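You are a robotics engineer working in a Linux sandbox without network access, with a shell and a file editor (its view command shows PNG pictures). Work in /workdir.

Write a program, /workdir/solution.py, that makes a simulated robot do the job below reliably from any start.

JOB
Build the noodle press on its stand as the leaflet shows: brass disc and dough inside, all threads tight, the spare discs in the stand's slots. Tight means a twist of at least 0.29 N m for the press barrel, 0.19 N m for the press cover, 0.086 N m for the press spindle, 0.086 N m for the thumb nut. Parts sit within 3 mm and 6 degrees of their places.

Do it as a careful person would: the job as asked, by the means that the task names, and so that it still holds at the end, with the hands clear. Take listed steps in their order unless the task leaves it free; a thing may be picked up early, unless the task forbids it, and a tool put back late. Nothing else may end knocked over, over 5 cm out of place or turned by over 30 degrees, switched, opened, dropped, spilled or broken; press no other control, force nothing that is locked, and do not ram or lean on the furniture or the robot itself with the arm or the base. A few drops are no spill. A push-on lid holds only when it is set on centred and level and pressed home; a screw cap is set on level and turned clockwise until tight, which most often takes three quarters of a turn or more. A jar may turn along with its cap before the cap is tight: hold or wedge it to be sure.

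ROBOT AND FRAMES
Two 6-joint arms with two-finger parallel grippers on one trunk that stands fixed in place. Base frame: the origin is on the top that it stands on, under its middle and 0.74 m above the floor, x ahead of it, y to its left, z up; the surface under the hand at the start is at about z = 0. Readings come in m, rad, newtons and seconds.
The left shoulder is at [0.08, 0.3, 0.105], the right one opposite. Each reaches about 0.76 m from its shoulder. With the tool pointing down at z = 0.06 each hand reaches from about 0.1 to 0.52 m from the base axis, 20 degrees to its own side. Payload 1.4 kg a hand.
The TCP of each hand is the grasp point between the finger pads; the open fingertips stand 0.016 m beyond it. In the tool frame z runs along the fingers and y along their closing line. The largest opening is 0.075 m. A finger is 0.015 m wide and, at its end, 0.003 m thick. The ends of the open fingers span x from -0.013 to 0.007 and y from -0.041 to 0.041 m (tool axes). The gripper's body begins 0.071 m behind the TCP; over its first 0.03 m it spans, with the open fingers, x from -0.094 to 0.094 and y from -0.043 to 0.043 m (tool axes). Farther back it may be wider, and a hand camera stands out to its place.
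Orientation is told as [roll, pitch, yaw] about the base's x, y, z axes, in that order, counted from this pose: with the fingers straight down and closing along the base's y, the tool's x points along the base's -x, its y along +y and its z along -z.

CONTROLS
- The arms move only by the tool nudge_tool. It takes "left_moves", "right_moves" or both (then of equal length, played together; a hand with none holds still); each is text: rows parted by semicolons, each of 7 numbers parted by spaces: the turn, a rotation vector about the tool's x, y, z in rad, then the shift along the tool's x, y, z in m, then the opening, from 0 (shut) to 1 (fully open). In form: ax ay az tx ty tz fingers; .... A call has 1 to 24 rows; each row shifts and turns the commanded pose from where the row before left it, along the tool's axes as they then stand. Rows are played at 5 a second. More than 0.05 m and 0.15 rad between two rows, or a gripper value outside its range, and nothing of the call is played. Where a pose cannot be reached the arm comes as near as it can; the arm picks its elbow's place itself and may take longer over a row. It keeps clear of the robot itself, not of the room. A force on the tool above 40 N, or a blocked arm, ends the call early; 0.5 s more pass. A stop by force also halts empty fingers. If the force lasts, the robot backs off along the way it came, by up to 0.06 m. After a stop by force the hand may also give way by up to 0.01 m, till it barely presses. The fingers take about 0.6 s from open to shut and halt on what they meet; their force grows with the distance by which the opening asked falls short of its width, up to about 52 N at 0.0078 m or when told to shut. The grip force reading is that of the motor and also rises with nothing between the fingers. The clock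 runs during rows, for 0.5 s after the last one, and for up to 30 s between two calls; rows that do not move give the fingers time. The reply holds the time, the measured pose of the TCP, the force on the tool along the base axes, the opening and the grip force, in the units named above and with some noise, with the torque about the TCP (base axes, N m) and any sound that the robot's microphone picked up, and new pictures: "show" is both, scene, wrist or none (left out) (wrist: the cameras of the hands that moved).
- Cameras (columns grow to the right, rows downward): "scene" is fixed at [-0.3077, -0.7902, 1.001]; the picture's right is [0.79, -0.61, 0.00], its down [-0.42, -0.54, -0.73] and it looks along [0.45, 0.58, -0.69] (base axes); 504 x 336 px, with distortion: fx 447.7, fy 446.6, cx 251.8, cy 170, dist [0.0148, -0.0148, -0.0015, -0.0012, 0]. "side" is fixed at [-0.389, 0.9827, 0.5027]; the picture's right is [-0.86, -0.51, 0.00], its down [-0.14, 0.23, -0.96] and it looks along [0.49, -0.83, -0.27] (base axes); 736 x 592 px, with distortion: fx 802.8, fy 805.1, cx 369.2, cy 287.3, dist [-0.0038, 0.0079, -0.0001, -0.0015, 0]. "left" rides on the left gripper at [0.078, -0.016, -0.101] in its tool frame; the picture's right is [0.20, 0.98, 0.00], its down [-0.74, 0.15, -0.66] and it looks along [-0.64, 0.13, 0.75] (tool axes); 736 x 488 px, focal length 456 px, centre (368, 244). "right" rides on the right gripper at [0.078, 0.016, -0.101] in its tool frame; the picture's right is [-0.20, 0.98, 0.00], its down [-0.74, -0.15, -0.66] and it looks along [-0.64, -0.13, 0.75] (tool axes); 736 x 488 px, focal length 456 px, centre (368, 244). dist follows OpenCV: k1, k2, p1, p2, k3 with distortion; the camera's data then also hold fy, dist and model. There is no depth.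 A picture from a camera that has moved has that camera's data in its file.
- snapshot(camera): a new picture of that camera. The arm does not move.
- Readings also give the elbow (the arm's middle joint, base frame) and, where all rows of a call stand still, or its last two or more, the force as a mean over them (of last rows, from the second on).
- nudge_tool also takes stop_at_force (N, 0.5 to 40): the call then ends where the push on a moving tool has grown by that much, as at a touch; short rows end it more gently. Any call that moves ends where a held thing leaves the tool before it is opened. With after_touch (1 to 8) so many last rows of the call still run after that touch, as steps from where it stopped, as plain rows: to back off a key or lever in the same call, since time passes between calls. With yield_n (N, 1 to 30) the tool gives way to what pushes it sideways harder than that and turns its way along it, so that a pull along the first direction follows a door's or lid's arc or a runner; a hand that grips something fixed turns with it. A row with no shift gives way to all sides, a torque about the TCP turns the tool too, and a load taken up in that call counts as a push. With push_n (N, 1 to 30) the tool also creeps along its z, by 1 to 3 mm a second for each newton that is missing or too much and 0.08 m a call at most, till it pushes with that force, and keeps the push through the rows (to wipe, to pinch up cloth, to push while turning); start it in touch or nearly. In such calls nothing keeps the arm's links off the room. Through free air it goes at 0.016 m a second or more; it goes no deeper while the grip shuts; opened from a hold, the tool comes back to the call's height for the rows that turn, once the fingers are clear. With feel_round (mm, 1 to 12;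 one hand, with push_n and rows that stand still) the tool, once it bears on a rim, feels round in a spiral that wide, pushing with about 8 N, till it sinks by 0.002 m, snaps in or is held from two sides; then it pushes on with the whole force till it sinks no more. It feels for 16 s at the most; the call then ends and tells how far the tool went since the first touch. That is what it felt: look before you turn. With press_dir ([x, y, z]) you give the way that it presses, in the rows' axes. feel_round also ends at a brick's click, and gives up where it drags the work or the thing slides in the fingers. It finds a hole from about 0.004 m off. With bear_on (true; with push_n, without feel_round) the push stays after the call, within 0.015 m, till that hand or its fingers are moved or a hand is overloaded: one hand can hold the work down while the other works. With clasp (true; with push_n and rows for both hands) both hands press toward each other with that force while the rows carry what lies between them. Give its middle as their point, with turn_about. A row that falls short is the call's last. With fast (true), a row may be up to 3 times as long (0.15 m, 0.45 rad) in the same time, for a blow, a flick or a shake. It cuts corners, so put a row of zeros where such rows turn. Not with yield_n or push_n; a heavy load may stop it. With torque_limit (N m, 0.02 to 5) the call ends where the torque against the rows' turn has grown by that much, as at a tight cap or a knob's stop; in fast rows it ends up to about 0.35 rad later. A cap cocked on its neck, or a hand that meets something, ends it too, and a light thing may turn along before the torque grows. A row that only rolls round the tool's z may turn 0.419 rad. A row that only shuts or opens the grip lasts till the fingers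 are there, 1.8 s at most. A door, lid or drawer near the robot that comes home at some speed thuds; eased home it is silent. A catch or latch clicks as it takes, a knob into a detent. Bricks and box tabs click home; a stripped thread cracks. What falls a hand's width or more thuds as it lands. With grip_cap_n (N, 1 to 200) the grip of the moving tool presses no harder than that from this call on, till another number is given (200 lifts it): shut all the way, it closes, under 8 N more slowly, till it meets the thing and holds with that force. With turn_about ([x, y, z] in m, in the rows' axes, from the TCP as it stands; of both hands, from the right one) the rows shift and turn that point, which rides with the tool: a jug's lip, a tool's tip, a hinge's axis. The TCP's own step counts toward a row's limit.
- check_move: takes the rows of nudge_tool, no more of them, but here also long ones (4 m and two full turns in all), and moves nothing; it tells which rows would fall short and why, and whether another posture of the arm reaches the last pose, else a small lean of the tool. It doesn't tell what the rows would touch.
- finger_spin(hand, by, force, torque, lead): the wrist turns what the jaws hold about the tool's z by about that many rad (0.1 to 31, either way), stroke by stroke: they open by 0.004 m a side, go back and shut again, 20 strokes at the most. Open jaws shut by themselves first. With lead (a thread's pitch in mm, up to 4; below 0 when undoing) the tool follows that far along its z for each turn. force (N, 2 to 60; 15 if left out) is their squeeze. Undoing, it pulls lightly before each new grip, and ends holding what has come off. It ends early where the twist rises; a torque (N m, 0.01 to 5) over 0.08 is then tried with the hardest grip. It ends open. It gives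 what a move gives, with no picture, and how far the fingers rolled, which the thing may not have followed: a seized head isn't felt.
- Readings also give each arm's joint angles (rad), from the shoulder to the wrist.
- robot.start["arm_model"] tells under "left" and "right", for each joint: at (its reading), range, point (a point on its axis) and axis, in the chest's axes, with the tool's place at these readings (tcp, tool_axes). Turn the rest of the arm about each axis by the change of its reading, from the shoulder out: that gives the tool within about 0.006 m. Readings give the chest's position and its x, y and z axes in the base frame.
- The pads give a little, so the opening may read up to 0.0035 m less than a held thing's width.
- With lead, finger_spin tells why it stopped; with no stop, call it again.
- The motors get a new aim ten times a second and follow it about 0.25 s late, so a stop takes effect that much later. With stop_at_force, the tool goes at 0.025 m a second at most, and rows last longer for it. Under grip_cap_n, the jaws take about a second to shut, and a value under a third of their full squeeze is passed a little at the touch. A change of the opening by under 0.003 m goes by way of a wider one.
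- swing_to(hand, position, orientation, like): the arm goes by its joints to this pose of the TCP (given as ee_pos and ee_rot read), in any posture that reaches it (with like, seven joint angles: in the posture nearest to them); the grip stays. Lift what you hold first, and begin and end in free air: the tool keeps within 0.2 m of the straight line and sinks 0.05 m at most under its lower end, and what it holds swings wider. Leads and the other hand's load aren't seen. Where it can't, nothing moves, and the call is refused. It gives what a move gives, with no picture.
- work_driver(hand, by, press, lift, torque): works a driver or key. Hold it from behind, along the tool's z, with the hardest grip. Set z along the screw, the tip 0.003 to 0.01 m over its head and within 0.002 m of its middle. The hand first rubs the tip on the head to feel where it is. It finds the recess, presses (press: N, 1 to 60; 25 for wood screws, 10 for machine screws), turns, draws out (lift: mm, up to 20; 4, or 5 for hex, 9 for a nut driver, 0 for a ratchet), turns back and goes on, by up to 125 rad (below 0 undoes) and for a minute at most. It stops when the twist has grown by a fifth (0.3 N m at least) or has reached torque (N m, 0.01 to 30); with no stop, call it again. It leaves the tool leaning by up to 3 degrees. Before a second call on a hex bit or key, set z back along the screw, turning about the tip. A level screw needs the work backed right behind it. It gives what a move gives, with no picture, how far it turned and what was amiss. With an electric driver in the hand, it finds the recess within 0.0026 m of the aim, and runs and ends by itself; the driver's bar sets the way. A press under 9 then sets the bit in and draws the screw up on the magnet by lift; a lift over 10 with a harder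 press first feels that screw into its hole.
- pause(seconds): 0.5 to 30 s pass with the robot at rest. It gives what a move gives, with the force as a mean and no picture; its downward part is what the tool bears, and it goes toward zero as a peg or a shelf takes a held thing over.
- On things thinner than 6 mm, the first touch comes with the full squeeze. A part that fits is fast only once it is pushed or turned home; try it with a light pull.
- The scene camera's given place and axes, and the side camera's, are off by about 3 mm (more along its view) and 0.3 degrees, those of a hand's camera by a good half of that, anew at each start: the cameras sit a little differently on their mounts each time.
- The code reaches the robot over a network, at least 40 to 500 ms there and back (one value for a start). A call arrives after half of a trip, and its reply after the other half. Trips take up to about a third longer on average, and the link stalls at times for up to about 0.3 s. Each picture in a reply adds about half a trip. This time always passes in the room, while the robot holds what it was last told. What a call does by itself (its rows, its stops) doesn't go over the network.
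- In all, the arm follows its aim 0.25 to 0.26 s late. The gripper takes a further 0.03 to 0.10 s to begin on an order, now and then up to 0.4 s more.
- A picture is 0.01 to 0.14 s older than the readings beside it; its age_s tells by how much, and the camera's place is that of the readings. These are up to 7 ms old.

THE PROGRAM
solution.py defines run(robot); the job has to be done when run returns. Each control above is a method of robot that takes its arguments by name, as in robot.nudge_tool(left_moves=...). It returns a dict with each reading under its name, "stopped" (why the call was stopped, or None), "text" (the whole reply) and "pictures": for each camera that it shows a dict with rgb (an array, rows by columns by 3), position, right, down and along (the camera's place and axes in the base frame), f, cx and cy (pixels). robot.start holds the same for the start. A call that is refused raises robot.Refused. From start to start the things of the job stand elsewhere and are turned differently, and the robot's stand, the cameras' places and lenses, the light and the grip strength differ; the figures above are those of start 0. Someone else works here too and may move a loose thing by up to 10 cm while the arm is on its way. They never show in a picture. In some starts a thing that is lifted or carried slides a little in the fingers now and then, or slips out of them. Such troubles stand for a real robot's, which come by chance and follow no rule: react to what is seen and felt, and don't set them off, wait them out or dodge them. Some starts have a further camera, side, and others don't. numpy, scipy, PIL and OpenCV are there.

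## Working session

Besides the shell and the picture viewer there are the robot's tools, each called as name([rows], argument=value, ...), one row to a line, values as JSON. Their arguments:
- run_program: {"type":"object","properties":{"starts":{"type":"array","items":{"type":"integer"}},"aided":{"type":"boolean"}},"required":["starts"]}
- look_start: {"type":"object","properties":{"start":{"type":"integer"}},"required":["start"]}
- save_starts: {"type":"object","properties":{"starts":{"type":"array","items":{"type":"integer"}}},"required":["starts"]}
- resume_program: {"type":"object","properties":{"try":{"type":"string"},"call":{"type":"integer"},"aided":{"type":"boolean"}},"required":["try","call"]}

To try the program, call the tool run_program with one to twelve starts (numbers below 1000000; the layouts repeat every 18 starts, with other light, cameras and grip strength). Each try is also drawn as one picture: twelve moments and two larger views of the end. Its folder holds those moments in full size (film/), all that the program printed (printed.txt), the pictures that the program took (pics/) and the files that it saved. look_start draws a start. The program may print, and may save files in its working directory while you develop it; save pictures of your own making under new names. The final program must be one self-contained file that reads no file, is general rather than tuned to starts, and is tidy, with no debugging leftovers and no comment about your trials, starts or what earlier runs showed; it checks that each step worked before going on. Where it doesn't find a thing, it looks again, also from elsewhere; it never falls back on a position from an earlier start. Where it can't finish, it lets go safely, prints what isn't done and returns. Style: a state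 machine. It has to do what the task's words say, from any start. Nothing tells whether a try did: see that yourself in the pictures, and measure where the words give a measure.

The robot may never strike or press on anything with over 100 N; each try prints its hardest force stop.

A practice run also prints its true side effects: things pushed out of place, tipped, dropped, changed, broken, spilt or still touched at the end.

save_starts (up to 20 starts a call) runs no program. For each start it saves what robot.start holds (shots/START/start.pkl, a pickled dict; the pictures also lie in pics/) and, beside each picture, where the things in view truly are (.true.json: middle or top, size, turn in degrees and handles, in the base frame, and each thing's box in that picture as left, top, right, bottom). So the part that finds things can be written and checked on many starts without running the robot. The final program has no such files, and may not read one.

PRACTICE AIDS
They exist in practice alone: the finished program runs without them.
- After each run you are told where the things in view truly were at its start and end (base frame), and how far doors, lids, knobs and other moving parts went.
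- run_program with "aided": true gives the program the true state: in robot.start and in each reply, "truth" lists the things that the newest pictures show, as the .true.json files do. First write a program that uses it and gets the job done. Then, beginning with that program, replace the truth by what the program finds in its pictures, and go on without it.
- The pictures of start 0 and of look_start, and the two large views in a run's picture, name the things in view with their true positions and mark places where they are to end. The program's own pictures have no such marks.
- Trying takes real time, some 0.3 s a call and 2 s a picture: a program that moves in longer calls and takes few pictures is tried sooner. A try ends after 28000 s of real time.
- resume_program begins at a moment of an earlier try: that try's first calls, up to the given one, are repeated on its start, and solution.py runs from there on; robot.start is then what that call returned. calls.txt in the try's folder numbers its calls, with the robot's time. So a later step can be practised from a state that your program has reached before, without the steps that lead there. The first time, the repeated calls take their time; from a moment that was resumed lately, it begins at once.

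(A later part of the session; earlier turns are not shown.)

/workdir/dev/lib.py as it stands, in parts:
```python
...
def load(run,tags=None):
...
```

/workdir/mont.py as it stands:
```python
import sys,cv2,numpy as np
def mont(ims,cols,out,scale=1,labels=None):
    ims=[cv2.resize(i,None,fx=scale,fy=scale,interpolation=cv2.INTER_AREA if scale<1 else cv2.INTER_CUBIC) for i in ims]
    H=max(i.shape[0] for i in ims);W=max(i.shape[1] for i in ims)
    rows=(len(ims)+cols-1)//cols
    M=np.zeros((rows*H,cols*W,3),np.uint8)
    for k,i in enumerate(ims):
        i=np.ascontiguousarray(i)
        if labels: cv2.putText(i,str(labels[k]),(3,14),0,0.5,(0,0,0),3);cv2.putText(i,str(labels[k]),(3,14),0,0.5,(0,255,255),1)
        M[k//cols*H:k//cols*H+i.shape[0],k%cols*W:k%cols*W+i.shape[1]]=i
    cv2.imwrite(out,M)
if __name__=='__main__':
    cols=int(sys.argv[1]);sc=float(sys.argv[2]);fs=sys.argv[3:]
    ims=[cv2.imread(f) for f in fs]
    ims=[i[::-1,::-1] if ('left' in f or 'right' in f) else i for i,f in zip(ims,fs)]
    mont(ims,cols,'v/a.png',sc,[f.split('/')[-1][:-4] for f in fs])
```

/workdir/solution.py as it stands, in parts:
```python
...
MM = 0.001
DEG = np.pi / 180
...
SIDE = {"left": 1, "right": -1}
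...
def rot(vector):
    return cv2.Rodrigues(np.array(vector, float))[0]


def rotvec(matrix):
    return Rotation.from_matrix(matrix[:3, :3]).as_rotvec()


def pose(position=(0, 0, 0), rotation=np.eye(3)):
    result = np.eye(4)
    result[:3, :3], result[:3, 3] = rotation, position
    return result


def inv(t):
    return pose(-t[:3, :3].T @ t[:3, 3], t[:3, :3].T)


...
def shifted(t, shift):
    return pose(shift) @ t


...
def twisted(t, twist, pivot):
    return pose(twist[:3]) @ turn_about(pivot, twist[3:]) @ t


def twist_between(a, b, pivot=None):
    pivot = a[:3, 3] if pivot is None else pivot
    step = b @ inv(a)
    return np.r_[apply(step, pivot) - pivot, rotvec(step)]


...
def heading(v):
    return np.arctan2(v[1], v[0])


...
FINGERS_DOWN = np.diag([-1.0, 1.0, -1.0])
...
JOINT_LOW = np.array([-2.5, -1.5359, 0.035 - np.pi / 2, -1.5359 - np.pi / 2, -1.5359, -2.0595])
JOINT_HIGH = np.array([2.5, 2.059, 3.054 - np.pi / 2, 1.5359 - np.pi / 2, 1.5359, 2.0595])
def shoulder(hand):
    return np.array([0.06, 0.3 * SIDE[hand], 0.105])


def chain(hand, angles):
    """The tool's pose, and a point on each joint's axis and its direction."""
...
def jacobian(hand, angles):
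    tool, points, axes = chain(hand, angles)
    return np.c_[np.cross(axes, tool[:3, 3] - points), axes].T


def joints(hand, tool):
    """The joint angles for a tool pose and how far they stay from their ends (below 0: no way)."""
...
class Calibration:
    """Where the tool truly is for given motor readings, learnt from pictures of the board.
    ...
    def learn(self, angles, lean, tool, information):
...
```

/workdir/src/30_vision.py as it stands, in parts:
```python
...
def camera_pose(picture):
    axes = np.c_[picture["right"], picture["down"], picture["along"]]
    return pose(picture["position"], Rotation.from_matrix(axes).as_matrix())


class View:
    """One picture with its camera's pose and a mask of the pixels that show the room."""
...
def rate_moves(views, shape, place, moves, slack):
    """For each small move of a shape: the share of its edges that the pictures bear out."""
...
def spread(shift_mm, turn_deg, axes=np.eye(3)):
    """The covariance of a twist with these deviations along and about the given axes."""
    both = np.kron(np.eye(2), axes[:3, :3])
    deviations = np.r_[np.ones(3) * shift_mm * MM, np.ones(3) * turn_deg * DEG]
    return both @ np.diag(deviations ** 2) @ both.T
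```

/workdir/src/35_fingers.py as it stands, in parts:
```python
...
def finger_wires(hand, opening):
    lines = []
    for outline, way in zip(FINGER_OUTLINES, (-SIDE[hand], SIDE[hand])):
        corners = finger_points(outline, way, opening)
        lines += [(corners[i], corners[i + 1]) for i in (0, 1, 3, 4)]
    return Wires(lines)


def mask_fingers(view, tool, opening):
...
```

```bash
cd /workdir; head -14 runs/009_start12/printed.txt
```

```text
A [ 0.8  0.9 -5.   1.5 -0.9 -0.5 -0.7  0.4 -1.2] [2.  2.7 2.9 1.8 1.5 1.5 0.6 0.5 0.5]
A2 [ 1.8  1.6 -5.7  0.7 -1.6 -0.5 -1.2  0.4 -1.3] [1.7 2.9 2.8 2.3 1.3 1.5 0.4 0.3 0.7]
B [ 0.4  0.7 -4.9  0.6 -0.1 -0.2 -0.9  0.5 -1.2] [1.7 2.6 2.7 2.1 0.6 1.9 1.  0.7 0.5]
C [ 0.2 -0.9 -6.6  2.   0.1 -0.3 -1.   0.6 -2. ] [3.7 1.7 4.9 3.1 2.4 3.  0.9 0.9 1.5]
D [ 0.7  1.7 -6.   1.7 -1.7 -0.7 -0.8  0.6 -1.2] [1.7 1.9 3.5 3.4 1.3 2.  0.4 0.6 0.5]
0.05 [250.2 229.7  52.2] e [-2.1 15.3 -2.9  2.   6.3  9.1] [-0.1 -1.8  1.4] [-0.01, 0.0, 0.01] [-0.34, -0.28, -0.41, -0.04, -0.32, 0.09] None
0.04 [251.1 229.8  41.6] e [-4.5 12.  -2.5  5.   7.2  9.6] [ 0.6 -1.4  0.9] [-0.06, 0.04, -0.02] [-0.24, -0.21, -0.47, -0.18, -0.27, 0.04] None
0.03 [251.5 229.4  32.8] e [-3.4 12.4  2.3 -0.1  7.2  8.4] [ 0.1 -0.1  1.9] [-0.03, 0.04, -0.04] [-0.05, -0.33, -0.37, 0.08, -0.08, -0.04] None
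0.025 [250.6 229.5  28. ] e [-2.8 16.4 -0.7 -1.1  7.2  7.8] [ 1.  -0.6  3. ] [0.03, 0.03, -0.06] [-0.1, -0.6, -0.91, -0.11, -0.07, -0.03] None
0.02 [250.8 229.6  27.6] e [ -3.4  24.   12.  -21.4   7.2   8.4] [ 1.2 -0.2  8.4] [0.07, 0.0, -0.03] [0.02, -1.61, -1.96, 0.08, -0.01, -0.02] None
0.015 [250.8 229.9  27.4] e [ -4.6  33.3  24.  -42.7   7.2   9.6] [ 0.9 -0.5 11.8] [0.09, 0.06, -0.02] [-0.05, -2.16, -2.43, 0.34, -0.12, 0.0] None
0.01 [250.8 230.1  27. ] e [ -5.7  42.8  35.1 -63.3   7.2   8.7] [ 0.3 -1.4 16.5] [0.1, 0.0, 0.02] [-0.22, -3.04, -3.2, 0.56, -0.32, 0.08] None
0.005 [250.8 230.1  26.7] e [ -5.7  52.6  46.4 -84.4   7.2   8.7] [ 0.5 -0.4 22.1] [0.13, -0.02, 0.01] [-0.03, -4.07, -4.12, 0.81, -0.19, 0.03] None
[0, 0.006] [250.9 231.3  26.6] e [  1.1  53.5  45.5 -77.9  24.3  -1.1] [ 0.7 -0.8 21.6] [0.12, 0.0, 0.02] [-0.09, -3.95, -4.12, 0.74, -0.23, 0.06] None
```

```bash
cd /workdir; cat > src/50_arm.py <<'E'
# ---------------------------------------------------------------------------------------------
# One arm: moving it exactly in spite of its soft joints, and looking through its camera
# ---------------------------------------------------------------------------------------------

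STIFFNESS = np.array([80.0, 80, 80, 10, 10, 10])
FRICTION_LAG = np.array([7, 13.5, 12.5, 10.3, 6.3, 6.3]) * 1e-3
SHAKE = FRICTION_LAG * [1, 1, -1, 1, -1, 1]
FULL_OPENING = 0.075
ROWS_PER_CALL = 24


class Setback(Exception):
    """A step did not go as planned."""


def eased(count):
    """Fractions of a way, one for each row, that start and stop gently."""
    rows = np.arange(count) + 0.5
    speed = np.minimum(np.minimum(rows + 0.5, count - rows) / 2, 1)
    return np.cumsum(speed) / speed.sum()


class Arm:
    def __init__(self, robot, hand):
        self.robot, self.hand, self.reply = robot, hand, robot.start
        self.calibration = Calibration(hand)
        self.command = self.reading
        self.aim = self.angles
        self.droop = np.zeros(6)
        self.opening, self.grip_cap = FULL_OPENING, 200
        self.lost_command = False
        self.stated_mount = inv(self.reading) @ camera_pose(robot.start["pictures"][hand])
        self.mount = self.stated_mount

    @property
    def reading(self):
        rotation = Rotation.from_euler("xyz", self.reply[self.hand + "_ee_rot"]).as_matrix()
        return pose(self.reply[self.hand + "_ee_pos"], rotation @ FINGERS_DOWN)

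    @property
    def angles(self):
        return joints(self.hand, self.reading)[0]

    @property
    def lag(self):
        return joints(self.hand, self.command)[0] - self.angles - self.droop

    @property
    def lean(self):
        return np.clip(self.lag / 0.004, -1, 1)

    @property
    def tool(self):
        return self.calibration.tool(self.angles, self.lean)

    @property
    def width(self):
        return self.reply[self.hand + "_grip_width"]

    def margin(self, tool):
        return self.calibration.angles(tool)[1]

    def solve(self, tool):
        angles, margin = self.calibration.angles(tool)
        if margin < 0:
            raise Setback("a pose is out of reach")
        return angles

    def send(self, commands, openings=None):
        """Plays joint commands, one a row."""
        rows, previous = [], joints(self.hand, self.command)[0]
        for angles, opening in zip(commands, openings or [self.opening] * len(commands)):
            angles = np.clip(angles + self.droop, JOINT_LOW + 0.004, JOINT_HIGH - 0.004)
            way = twist_between(self.command, chain(self.hand, angles)[0])
            pieces = int(max(np.linalg.norm(way[:3]) / 0.048, np.linalg.norm(way[3:]) / 0.147)) + 1
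            for piece in range(1, pieces + 1):
                target = chain(self.hand, previous + (angles - previous) * piece / pieces)[0]
                step, self.command = inv(self.command) @ target, target
                numbers = (*rotvec(step), *step[:3, 3], np.clip(opening / FULL_OPENING, 0, 1))
                rows.append(" ".join("%.7f" % number for number in numbers))
            previous, self.opening = angles, opening
        for first in range(0, len(rows), ROWS_PER_CALL):
            moves = {self.hand + "_moves": ";".join(rows[first:first + ROWS_PER_CALL])}
            self.reply = self.robot.nudge_tool(grip_cap_n=self.grip_cap, **moves)
            if self.reply["stopped"] or "out of reach" in self.reply["text"]:
                self.command, self.aim, self.lost_command = self.reading, self.angles, True
                raise Setback("the %s arm stopped: %s" % (self.hand, self.reply["stopped"]))

    def regain_command(self):
        """After a stop the commanded pose is only roughly known; this sets it anew."""
        self.command = self.reading
        self.reply = self.robot.swing_to(hand=self.hand, position=self.reply[self.hand + "_ee_pos"],
                                         orientation=self.reply[self.hand + "_ee_rot"])
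        self.lost_command = False

    def against_friction(self, path):
        """Commands that lead each moving joint by what its friction holds it back."""
        steps = np.diff([self.aim] + list(path), axis=0)
        self.aim = path[-1]
        return [angles + FRICTION_LAG * np.clip(step / 3e-4, -1, 1)
                for angles, step in zip(path, steps)]

    def shaken(self, rows=8):
        """A dying tremble about the aim, which leaves no joint stuck beside it."""
        sizes = np.linspace(1.7, 0.7, rows) * (-1) ** np.arange(rows)
        return [self.aim + SHAKE * size for size in sizes] + [self.aim]

    def straight(self, goal, step_mm=12.0, start=None):
        """Joint angles along a straight line of the tool."""
        start = self.calibration.tool(self.aim) if start is None else start
        way = twist_between(start, goal)
        count = max(np.linalg.norm(way[:3]) / (step_mm * MM), np.linalg.norm(way[3:]) / 0.1)
        return [self.solve(twisted(start, way * part, start[:3, 3]))
                for part in eased(int(count + 2))]

    def sweep(self, start, goal):
        """Joint angles along a straight line of the joints, at travelling speed."""
        tools = [chain(self.hand, start + (goal - start) * part)[0] for part in np.linspace(0, 1, 5)]
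        ways = np.array([twist_between(a, b) for a, b in zip(tools, tools[1:])])
        count = 4 * max(np.linalg.norm(ways[:, :3], axis=1).max() / 0.04,
                        np.linalg.norm(ways[:, 3:], axis=1).max() / 0.135)
        return [start + (goal - start) * part for part in eased(int(count + 2.5))]

    def follow(self, path, shake=False):
        commands = self.against_friction(path)
        self.send(commands + (self.shaken() if shake else commands[-1:]))
        if shake:
            self.droop = np.clip(self.droop + 0.5 * self.lag, -0.04, 0.04)

    def move(self, goal, step_mm=12.0, shake=False):
        self.follow(self.straight(goal, step_mm), shake)

    def settle(self, goal, within_mm=1.0, tries=3):
        for _ in range(tries):
            self.move(goal, shake=True)
            if np.linalg.norm(twist_between(goal, self.tool)[:3]) < within_mm * MM:
                return

    def effort(self, force, point, torque=(0, 0, 0)):
        """The lead of the command that makes the tool bear on a point with this force and torque."""
        moment = np.cross(point - self.tool[:3, 3], force) + torque
        return jacobian(self.hand, self.angles).T @ np.r_[force, moment] / STIFFNESS

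    def set_fingers(self, opening, cap=None, rows=2):
        self.grip_cap = cap or self.grip_cap
        self.send([joints(self.hand, self.command)[0] - self.droop] * rows, [opening] * rows)

    def find_mount(self, pictures):
        """Finds where the camera sits from how the open fingers show in its pictures."""
        views = [View(picture) for picture in pictures]
        for view in views:
            view.camera = self.stated_mount
        wires, offsets = finger_wires(self.hand, self.width), np.arange(-7, 7.1, 0.5) * MM
        moves = np.array([pose(self.stated_mount[:3, :3] @ [a, b, 0])
                          for a in offsets for b in offsets])
        best = moves[rate_moves(views, wires, np.eye(4), moves, 3).argmax()]
        fit = Fit(views, wires, np.eye(4), spread(2, 0.2), (6, 4, 2),
                  pivot=self.stated_mount[:3, 3], start=best)
        self.mount = inv(fit.place) @ self.stated_mount

    def picture(self):
        return self.robot.snapshot(camera=self.hand)["pictures"][self.hand]

    def look(self):
        view = View(self.picture())
        view.camera = self.tool @ self.mount
        mask_fingers(view, self.tool, self.width)
        return view


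E
cat > dev/x2.py <<'E'
import pickle
np.set_printoptions(precision=2,suppress=True,linewidth=170)
U=np.array([MM]*3+[DEG]*3)
def tool_pose(position,yaw,pitch): return pose(position,rot(yaw*Z)@rot(-pitch*Y)@FINGERS_DOWN)
def polar(hand,r,a,z,pitch=0,yaw=0):
    a=a*DEG*SIDE[hand]; return tool_pose(shoulder(hand)*[1,1,0]+[r*np.cos(a),r*np.sin(a),z],a+yaw*DEG*SIDE[hand],pitch*DEG)
def calibrate(arm,view,board):
    doubt=arm.calibration.doubt(arm.angles,arm.lean); piv=arm.tool[:3,3]; starts=[board]; reaches=(5,3,2)
    if np.sqrt(np.trace(doubt[3:,3:]))>0.7*DEG:
        tw=np.random.default_rng(0).multivariate_normal(np.zeros(6),doubt*0.6,6000); mv=np.array([twisted(np.eye(4),t,piv) for t in tw])
        starts=[mv[k]@board for k in np.argsort(-rate_moves([view],BOARD,board,mv,6))[:5]]; reaches=(14,8,4,2)
    f=max((Fit([view],BOARD,board,doubt*2,reaches,pivot=piv,start=s) for s in starts),key=lambda f:f.score)
    seen=board@inv(f.place)@arm.tool
    print('cal',arm.hand,'%.2f'%f.score,f.count,twist_between(arm.tool,seen)/U)
    if f.score>0.4 and f.count>100: arm.calibration.learn(arm.angles,arm.lean,seen,f.information)
    view.camera=arm.tool@arm.mount
def run(robot):
    T={t['name']:t for t in robot.start['truth']}
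    board=pose(np.array(T['brass disc']['centre'])*[1,1,0]-[0.01,0.165,0]); log=[]
    for h in('left','right'):
        arm=Arm(robot,h)
        arm.move(shifted(arm.tool,[0,0,0.015])); arm.move(polar(h,0.3,0,0.18,15)); arm.regain_command()
        arm.find_mount([robot.start['pictures'][h],arm.picture()])
        def go(t,tag):
            arm.follow(arm.sweep(arm.aim,arm.solve(t))); v=arm.look(); calibrate(arm,v,board); log.append((tag,v.rgb,v.camera,v.free))
        arm.opening=0
        for a in [(0.22,-35,0.165,0,0),(0.2,-60,0.165,0,0),(0.33,-45,0.16,25,0),(0.33,-65,0.14,0,60),(0.35,-20,0.17,15,-60)]: go(polar(h,*a),'survey')
        arm.opening=0.075
        for n in (['six-sided ring','dough roll','press barrel','piston','brass disc','copper disc'] if h=='left' else ['press spindle','press cover','cross handle','thumb nut']):
            c=np.array(T[n]['centre']);c[2]=T[n]['foot_top_z'][1]+(0.03 if n not in('piston','press cover') else 0.06); az=heading(c-shoulder(h))
            go(tool_pose(c*[1,1,0]+[0,0,0.17],az,0.3),n)
            for yaw,pit in((0,0),(-55,10),(55,10),(0,20)):
                t=tool_pose(c,az+yaw*DEG,pit*DEG)
                if arm.margin(t)>0.03 and not (n=='press cover' and yaw<0): go(t,n)
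            go(tool_pose(c*[1,1,0]+[0,0,0.17],az,0.3),n)
        go(polar(h,0.2,10,0.18,15),'park')
    pickle.dump((T,log),open('log.pkl','wb'))
E
cat src/[1-5]*.py dev/x2.py > solution.py
```

```text
(no output)
```

run_program(starts=[13], aided=true)

```text
start 13: the program ran to its end; ended at 239 s after 148 calls; force stops 0; side effects: none; picture: runs/010_start13/film.png
truly, at the start (base frame, m): six-sided ring middle [0.335, 0.144, 0.02], turned -41.0 degrees; brass disc middle [0.35, 0.065, 0.021], turned -90.0 degrees; steel disc middle [0.251, -0.13, 0.035], turned 180.0 degrees; copper disc middle [0.251, -0.07, 0.035], turned 180.0 degrees; black disc middle [0.251, -0.1, 0.035], turned 180.0 degrees; dough roll middle [0.231, -0.03, 0.04], turned 37.0 degrees; piston middle [0.227, 0.151, 0.024], turned -64.0 degrees; cross handle middle [0.295, -0.355, 0.025], turned 0.0 degrees; press barrel middle [0.155, 0.08, 0.043], turned -75.0 degrees; press cover middle [0.413, -0.298, 0.025], turned 10.0 degrees; press spindle middle [0.425, -0.355, 0.064], turned -90.0 degrees; thumb nut middle [0.433, -0.416, 0.01], turned -61.0 degrees; egg pakoda middle [0.368, 0.371, 0.025], turned 160.0 degrees; egg pakoda middle [0.444, 0.371, 0.025], turned -60.0 degrees; platter middle [0.45, 0.41, 0.006], turned -90.0 degrees; red chutney pot middle [0.528, 0.371, 0.026], turned -90.0 degrees
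truly, at the end (base frame, m): six-sided ring middle [0.334, 0.143, 0.02], turned -41.0 degrees; brass disc middle [0.348, 0.063, 0.021], turned -91.0 degrees; steel disc middle [0.245, -0.13, 0.035], turned 0.0 degrees; copper disc middle [0.247, -0.07, 0.035], turned 179.0 degrees; black disc middle [0.245, -0.1, 0.035], turned -1.0 degrees; dough roll middle [0.228, -0.03, 0.04], turned 36.0 degrees; piston middle [0.226, 0.151, 0.024], turned -64.0 degrees; cross handle middle [0.289, -0.356, 0.025], turned -1.0 degrees; press barrel middle [0.111, 0.148, 0.043], turned -74.0 degrees; press cover middle [0.407, -0.3, 0.025], turned 9.0 degrees; press spindle middle [0.42, -0.355, 0.064], turned -95.0 degrees; thumb nut middle [0.433, -0.416, 0.01], turned -61.0 degrees; egg pakoda middle [0.368, 0.371, 0.025], turned 160.0 degrees; egg pakoda middle [0.368, 0.449, 0.025], turned 90.0 degrees; egg pakoda middle [0.444, 0.371, 0.025], turned -60.0 degrees; egg pakoda middle [0.444, 0.449, 0.025], turned -130.0 degrees
cal left 0.38 131 [-0.4   0.98 -0.03  0.1   0.05  0.07]
cal left 0.69 50 [-0.27  0.17  0.03  0.1   0.02  0.07]
cal left 0.41 405 [ 0.24  0.6  -0.26  0.    0.03  0.07]
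cal left 0.47 456 [-0.11 -0.53  0.32  0.01  0.09 -0.18]
cal left 0.60 709 [-0.84 -0.09 -0.08 -0.04 -0.18  0.05]
cal left 0.50 79 [-0.6   0.42 -0.41 -0.02 -0.02  0.  ]
cal left 0.42 137 [-0.82 -0.01 -0.09  0.19 -0.1   0.03]
cal left 0.46 80 [-0.11 -0.62  0.04 -0.08  0.04  0.03]
cal left 0.49 176 [-0.66  0.7   0.27  0.08  0.18  0.02]
cal left 0.59 699 [-0.72  0.3  -0.07  0.01 -0.2  -0.03]
cal left 0.59 814 [-0.01 -0.12 -0.25  0.02 -0.14  0.09]
cal left 0.45 403 [ 0.15 -0.13 -0.17 -0.12  0.08 -0.1 ]
cal left 0.47 398 [ 0.42  0.58 -0.95 -0.03 -0.15  0.03]
cal left 0.55 512 [-0.4  -0.08  0.44  0.09  0.03 -0.09]
cal left 0.46 712 [ 0.12  0.12  0.08 -0.05  0.23  0.02]
cal left 0.57 815 [-0.51 -0.86  0.14 -0.04 -0.14 -0.07]
cal left 0.44 35 [-0.19 -0.18 -0.27 -0.08  0.15  0.02]
cal right 0.56 553 [ 1.28  0.2   0.61 -0.31 -1.16  1.41]
cal right 0.61 711 [ 2.04  1.3   0.37 -0.08 -0.    0.1 ]
cal right 0.67 442 [-3.88  0.55 -0.97 -0.23  0.32  0.38]
cal right 0.58 518 [ 0.77  0.56 -0.59  0.03  0.3   0.01]
cal right 0.64 521 [ 0.35 -1.23  0.26 -0.16  0.01  0.05]
cal right 0.45 37 [ 0.62 -0.06 -0.37  0.32 -0.09  0.05]
cal right 0.56 103 [-0.75 -0.5  -0.68  0.55  0.    0.  ]
cal right 0.59 427 [ 0.13  0.9  -0.9   0.06 -0.1   0.13]
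cal right 0.48 39 [-0.08  0.07 -0.17  0.2  -0.17  0.04]
cal right 0.44 18 [ 0.68  0.2   0.26  0.04 -0.18  0.03]
cal right 0.58 86 [-0.01 -0.34 -0.39  0.07 -0.1   0.03]
cal right 0.53 191 [ 0.6  -0.15 -0.1  -0.02 -0.29  0.23]
cal right 0.52 345 [-1.2  -0.42 -0.15 -0.02 -0.02 -0.05]
cal right 0.50 171 [-0.5   0.75  0.03  0.17 -0.2   0.29]
cal right 0.59 92 [ 0.16 -0.14 -0.36  0.09 -0.14 -0.01]
cal right 0.57 197 [ 0.43  0.03  0.19  0.11 -0.21  0.03]
cal right 0.63 62 [-0.08 -0.2   0.37  0.13  0.08 -0.05]
cal right 0.57 88 [-0.24 -0.21  0.25  0.19 -0.06  0.02]
cal right 0.38 92 [ 0.15  0.39  0.18 -0.1   0.   -0.12]
cal right 0.63 126 [ 0.14 -0.18  0.37  0.06  0.02 -0.02]
cal right 0.56 204 [ 0.13 -0.72 -0.08  0.06 -0.11 -0.11]
cal right 0.00 0 [0. 0. 0. 0. 0. 0.]
cal right 0.47 97 [ 1.31  1.44 -1.05 -0.16 -0.01 -0.02]
cal right 0.26 29 [ 0.25 -0.15  0.18  0.01 -0.02  0.05]
cal right 0.11 119 [-0.08  0.68 -1.01  0.05 -0.08  0.03]
cal right 0.11 104 [-0.53  0.2   0.07 -0.08  0.03  0.09]
cal right 0.00 0 [ 0. -0.  0.  0.  0.  0.]
cal right 0.27 361 [ 0.97 -0.53 -0.29  0.28 -0.1   0.24]
```

```bash
cd /workdir; head -12 runs/010_start13/printed.txt; python3 -c "
import pickle
from mont import *
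T,log=pickle.load(open('runs/010_start13/log.pkl','rb'))
idx=[6,12,17,18,24,30,48,49,54,60,66,67]
mont([log[i][1][::-1,::-1,::-1] for i in idx],4,'v/a.png',0.52,['%d %s'%(i,log[i][0]) for i in idx])
"
```

```text
cal left 0.48 497 [ 3.36  3.09  0.38  0.94  0.26 -1.1 ]
cal left 0.52 188 [ 0.87  1.12  0.04  0.38 -0.04 -0.07]
cal left 0.54 835 [-2.62  0.32 -1.18  0.21 -0.1  -0.38]
cal left 0.52 664 [ 0.57 -0.18 -0.38  0.02  0.07 -0.08]
cal left 0.52 689 [-1.38  0.53  1.23  0.15 -0.48  0.01]
cal left 0.61 479 [-1.41 -0.38 -0.56  0.09 -0.05  0.17]
cal left 0.57 24 [-3.29  1.2   0.28 -0.08  0.3   0.07]
cal left 0.18 72 [ 0.85 -0.68  0.74 -0.28 -0.04  0.06]
cal left 0.78 32 [-3.07  1.44 -0.35 -0.05  0.08  0.09]
cal left 0.47 98 [-2.42  0.94 -0.33 -0.11  0.34 -0.05]
cal left 0.59 473 [-1.23 -1.3   0.01 -0.12 -0.07 -0.04]
cal left 0.53 874 [ 0.54 -1.69  0.14  0.02 -0.03 -0.06]
```

View /workdir/v/a.png

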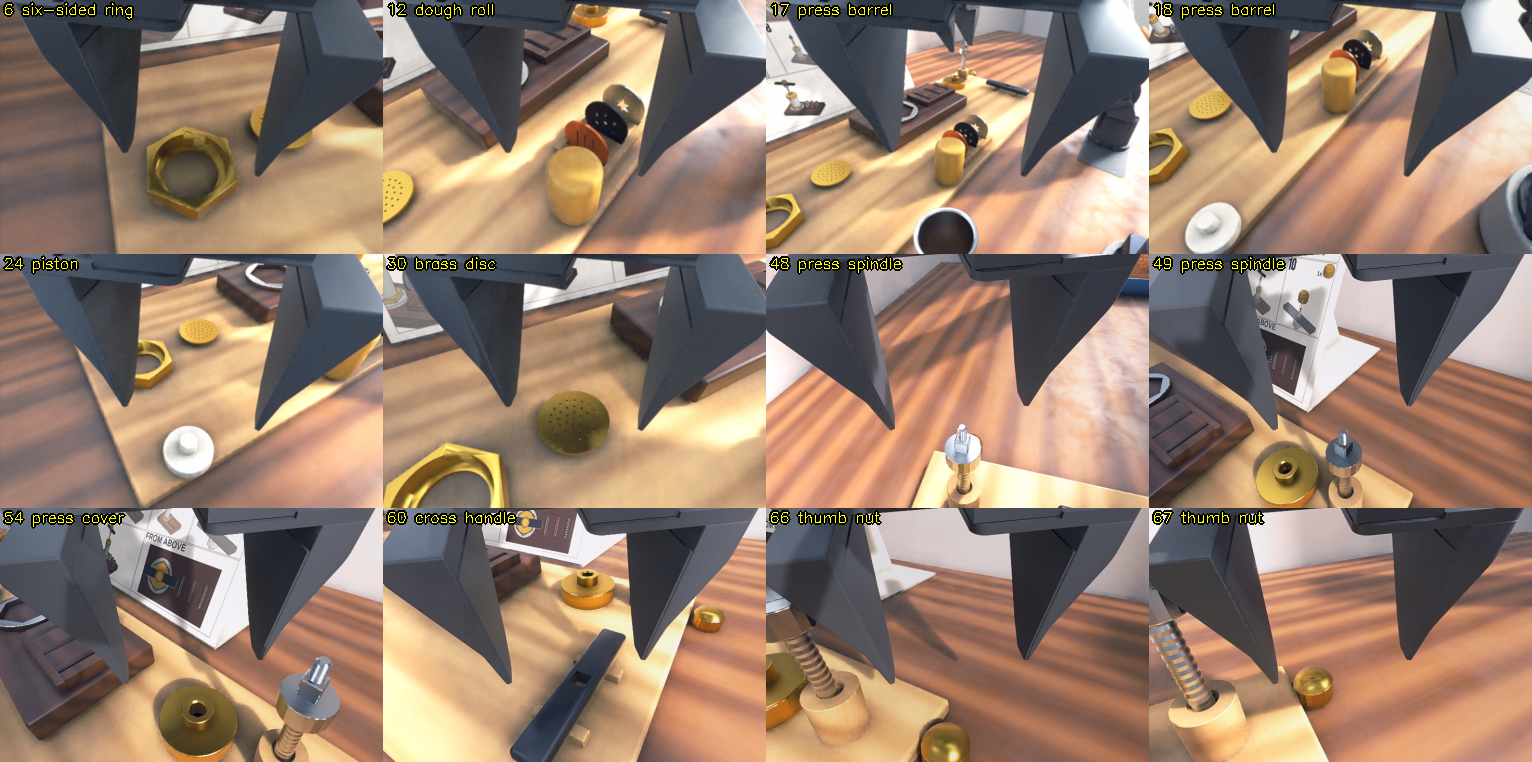

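```bash
cd /workdir && ls && ls src dev runs && wc -l src/*.py dev/*.py && cat src/10_geom.py src/20_shapes.py src/25_parts.py
```

```text
dev
mont.py
pics
runs
shots
solution.py
src
start0
tools_truth.py
v
dev:
b.py
ba.py
base0.py
cams.pkl
fr.py
g1.py
g2.py
g3.py
g4.py
g5.py
g6.py
ik0.py
k.py
k1.py
k2.py
k3.py
k4.py
kin.pkl
lib.py
o1
o2
x1.py
x2.py

runs:
002_start0
003_start0
004_start12
005_start12
006_start12
006_start30
007_start12
008_start12
009_start12
010_start13

src:
10_geom.py
20_shapes.py
25_parts.py
30_vision.py
35_fingers.py
40_kin.py
50_arm.py
   73 src/10_geom.py
  124 src/20_shapes.py
   13 src/25_parts.py
  172 src/30_vision.py
   36 src/35_fingers.py
  118 src/40_kin.py
  170 src/50_arm.py
   53 dev/b.py
   28 dev/ba.py
   31 dev/base0.py
   23 dev/fr.py
   23 dev/g1.py
   20 dev/g2.py
   52 dev/g3.py
   23 dev/g4.py
   20 dev/g5.py
   18 dev/g6.py
   22 dev/ik0.py
   18 dev/k.py
    9 dev/k1.py
   13 dev/k2.py
   28 dev/k3.py
   19 dev/k4.py
   31 dev/lib.py
   46 dev/x1.py
   37 dev/x2.py
 1220 total
import cv2
import numpy as np
from scipy.spatial.transform import Rotation

MM = 0.001
DEG = np.pi / 180
X, Y, Z = np.eye(3)
SIDE = {"left": 1, "right": -1}


# ---------------------------------------------------------------------------------------------
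# Poses (4 x 4 matrices) and twists (a shift and a turn about a pivot)
# ---------------------------------------------------------------------------------------------

def unit(v):
    return v / np.maximum(np.linalg.norm(v, axis=-1, keepdims=True), 1e-12)


def rot(vector):
    return cv2.Rodrigues(np.array(vector, float))[0]


def rotvec(matrix):
    return Rotation.from_matrix(matrix[:3, :3]).as_rotvec()


def pose(position=(0, 0, 0), rotation=np.eye(3)):
    result = np.eye(4)
    result[:3, :3], result[:3, 3] = rotation, position
    return result


def inv(t):
    return pose(-t[:3, :3].T @ t[:3, 3], t[:3, :3].T)


def apply(t, points):
    return np.asarray(points) @ t[:3, :3].T + t[:3, 3]


def shifted(t, shift):
    return pose(shift) @ t


def turn_about(pivot, vector):
    r = rot(vector)
    return pose(pivot - r @ pivot, r)


def twisted(t, twist, pivot):
    return pose(twist[:3]) @ turn_about(pivot, twist[3:]) @ t


def twist_between(a, b, pivot=None):
    pivot = a[:3, 3] if pivot is None else pivot
    step = b @ inv(a)
    return np.r_[apply(step, pivot) - pivot, rotvec(step)]


def turn_onto(a, b):
    """The shortest turn that takes direction a to direction b."""
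    axis = np.cross(a, b)
    return unit(axis) * np.arctan2(np.linalg.norm(axis), a @ b)


def wrap(angle, period=2 * np.pi):
    return (angle + period / 2) % period - period / 2


def heading(v):
    return np.arctan2(v[1], v[0])


# ---------------------------------------------------------------------------------------------
# Shapes: everything is a stack of upright prisms, given in millimetres
# ---------------------------------------------------------------------------------------------

def circle(diameter, x=0, y=0, corners=40):
    angles = np.arange(corners) * 2 * np.pi / corners
    return (np.c_[np.cos(angles), np.sin(angles)] * diameter / 2 + [x, y]) * MM


def hexagon(flats, x=0, y=0):
    return circle(flats / np.cos(30 * DEG), x, y, 6)


def rectangle(length, width, x=0, y=0):
    return (np.array([[1, 1], [-1, 1], [-1, -1], [1, -1]]) * [length / 2, width / 2] + [x, y]) * MM


def side_normals(outline):
    along = unit(np.roll(outline, -1, 0) - outline)
    return np.c_[along[:, 1], -along[:, 0]]


def span_inside(outline, grow, points, rays):
    """Where along each ray it enters and leaves a convex outline."""
    normals = side_normals(outline)
    room = (normals * outline).sum(1) + grow - points[:, :2] @ normals.T
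    speed = rays[:, :2] @ normals.T + 1e-12
    cut = room / speed
    return np.where(speed < 0, cut, -np.inf).max(1), np.where(speed > 0, cut, np.inf).min(1)


class Prism:
    """A convex outline with convex holes, drawn out between two heights."""

    def __init__(self, outline, low, high, holes=(), bevel=0.0, spacing=2.0, rims=(True, True)):
        self.outline, self.holes = outline, holes
        self.low, self.high, self.bevel = low * MM, high * MM, bevel * MM
        self.spacing, self.rims = spacing * MM, rims

    def edges(self):
        """Rows of point, tangent, the two face normals, bevel and sharpness along all edges."""
        rows = []

        def add(a, b, face, other, bevel, sharp):
            count = max(1, round(np.linalg.norm(b - a) / self.spacing))
            for part in (np.arange(count) + 0.5) / count:
                rows.append([*(a + part * (b - a)), *unit(b - a), *face, *other, bevel, sharp])

        for outline, way in [(self.outline, 1)] + [(hole, -1) for hole in self.holes]:
            faces = np.c_[way * side_normals(outline), np.zeros(len(outline))]
            bevel = self.bevel if way > 0 else 0
            for i, (a, b) in enumerate(zip(outline, np.roll(outline, -1, 0))):
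                for z, face, drawn in zip((self.low, self.high), (-Z, Z), self.rims):
                    if drawn:
                        add(np.r_[a, z], np.r_[b, z], face, faces[i], bevel, True)
                if way > 0:
                    sharp = len(outline) < 12
                    add(np.r_[a, self.low + bevel], np.r_[a, self.high - bevel],
                        faces[i - 1], faces[i], bevel * sharp, sharp)
        return np.array(rows)

    def hides(self, points, eye):
        slack = 0.3 * self.bevel + 0.25 * MM
        rays = eye - points
        heights = np.array([[self.low + slack], [self.high - slack]])
        cuts = (heights - points[:, 2]) / (rays[:, 2] + 1e-12)
        enter, leave = span_inside(self.outline, -slack, points, rays)
        enter = np.maximum(np.maximum(enter, cuts.min(0)), 0)
        leave = np.minimum(np.minimum(leave, cuts.max(0)), 1)
        hidden = enter < leave
        for hole in self.holes:
            first, last = span_inside(hole, slack, points, rays)
            hidden &= (first > enter) | (last < leave)
        return hidden

    def distance(self, points):
        """About how far the points lie outside of it, holes aside."""
        normals = side_normals(self.outline)
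        beside = (points[:, :2] @ normals.T - (normals * self.outline).sum(1)).max(1)
        over = np.maximum(self.low - points[:, 2], points[:, 2] - self.high)
        return np.where((beside > 0) & (over > 0), np.hypot(beside, over), np.maximum(beside, over))


class Shape:
    def __init__(self, *prisms):
        self.prisms = prisms
        self.rows = np.vstack([prism.edges() for prism in prisms])

    def hides(self, points, eye):
        return np.any([prism.hides(points, eye) for prism in self.prisms], 0)

    def distance(self, points):
        return np.min([prism.distance(points) for prism in self.prisms], 0)

    def contour(self, eye):
        """Points and tangents of the edges that an eye sees, all in the shape's own frame."""
        rays = eye - self.rows[:, :3]
        one, two = (rays * self.rows[:, 6:9]).sum(1) > 0, (rays * self.rows[:, 9:12]).sum(1) > 0
        shown = (one != two) | (one & (self.rows[:, 13] > 0))
        rows, rays, border = self.rows[shown], rays[shown], (one != two)[shown]
        outward = unit(rows[:, 6:9] + rows[:, 9:12])
        grazing = unit(np.cross(rows[:, 3:6], rays))
        grazing *= np.sign((grazing * outward).sum(1))[:, None]
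        bulge = np.where(border[:, None], grazing, outward) - np.sqrt(2) * outward
        points = rows[:, :3] + rows[:, 12:13] * bulge
        seen = ~self.hides(points, eye)
        return points[seen], rows[seen, 3:6]


class Wires:
    """Edges that are always in sight."""

    def __init__(self, lines):
        points, tangents = [], []
        for a, b in lines:
            count = int(np.linalg.norm(b - a) / MM) + 2
            points += [a + (b - a) * (i + 0.5) / count for i in range(count)]
            tangents += [unit(b - a)] * count
        self.points, self.tangents = np.array(points), np.array(tangents)

    def contour(self, eye):
        return self.points, self.tangents


# The board with what is fixed to it. Its frame lies on the table under its middle.
SOCKET = np.array([40, 25, 38]) * MM
SLOT_Y = {"steel disc": -42, "copper disc": -72, "black disc": -102}
BOARD = Shape(
    Prism(rectangle(259.6, 599.4), 1.5, 11.7, bevel=2, spacing=10),
    Prism(rectangle(110.2, 205.5, 40.1, -20), 13.4, 38, bevel=4.4, spacing=4),
    Prism(circle(76.25, 40, 25), 38, 44.4, [hexagon(57.35, 40, 25)], spacing=3),
    Prism(rectangle(53.7, 88, 39.9, -72), 38, 48.7,
          [rectangle(41, 7.2, 39.9, y) for y in SLOT_Y.values()], spacing=4),
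    Prism(rectangle(53.7, 88.6, -89.8, 0), 12, 23.1, spacing=5),
    Prism(circle(27.6, 85, -255), 12, 40, [circle(12.9, 85, -255, 20)], spacing=4))
```

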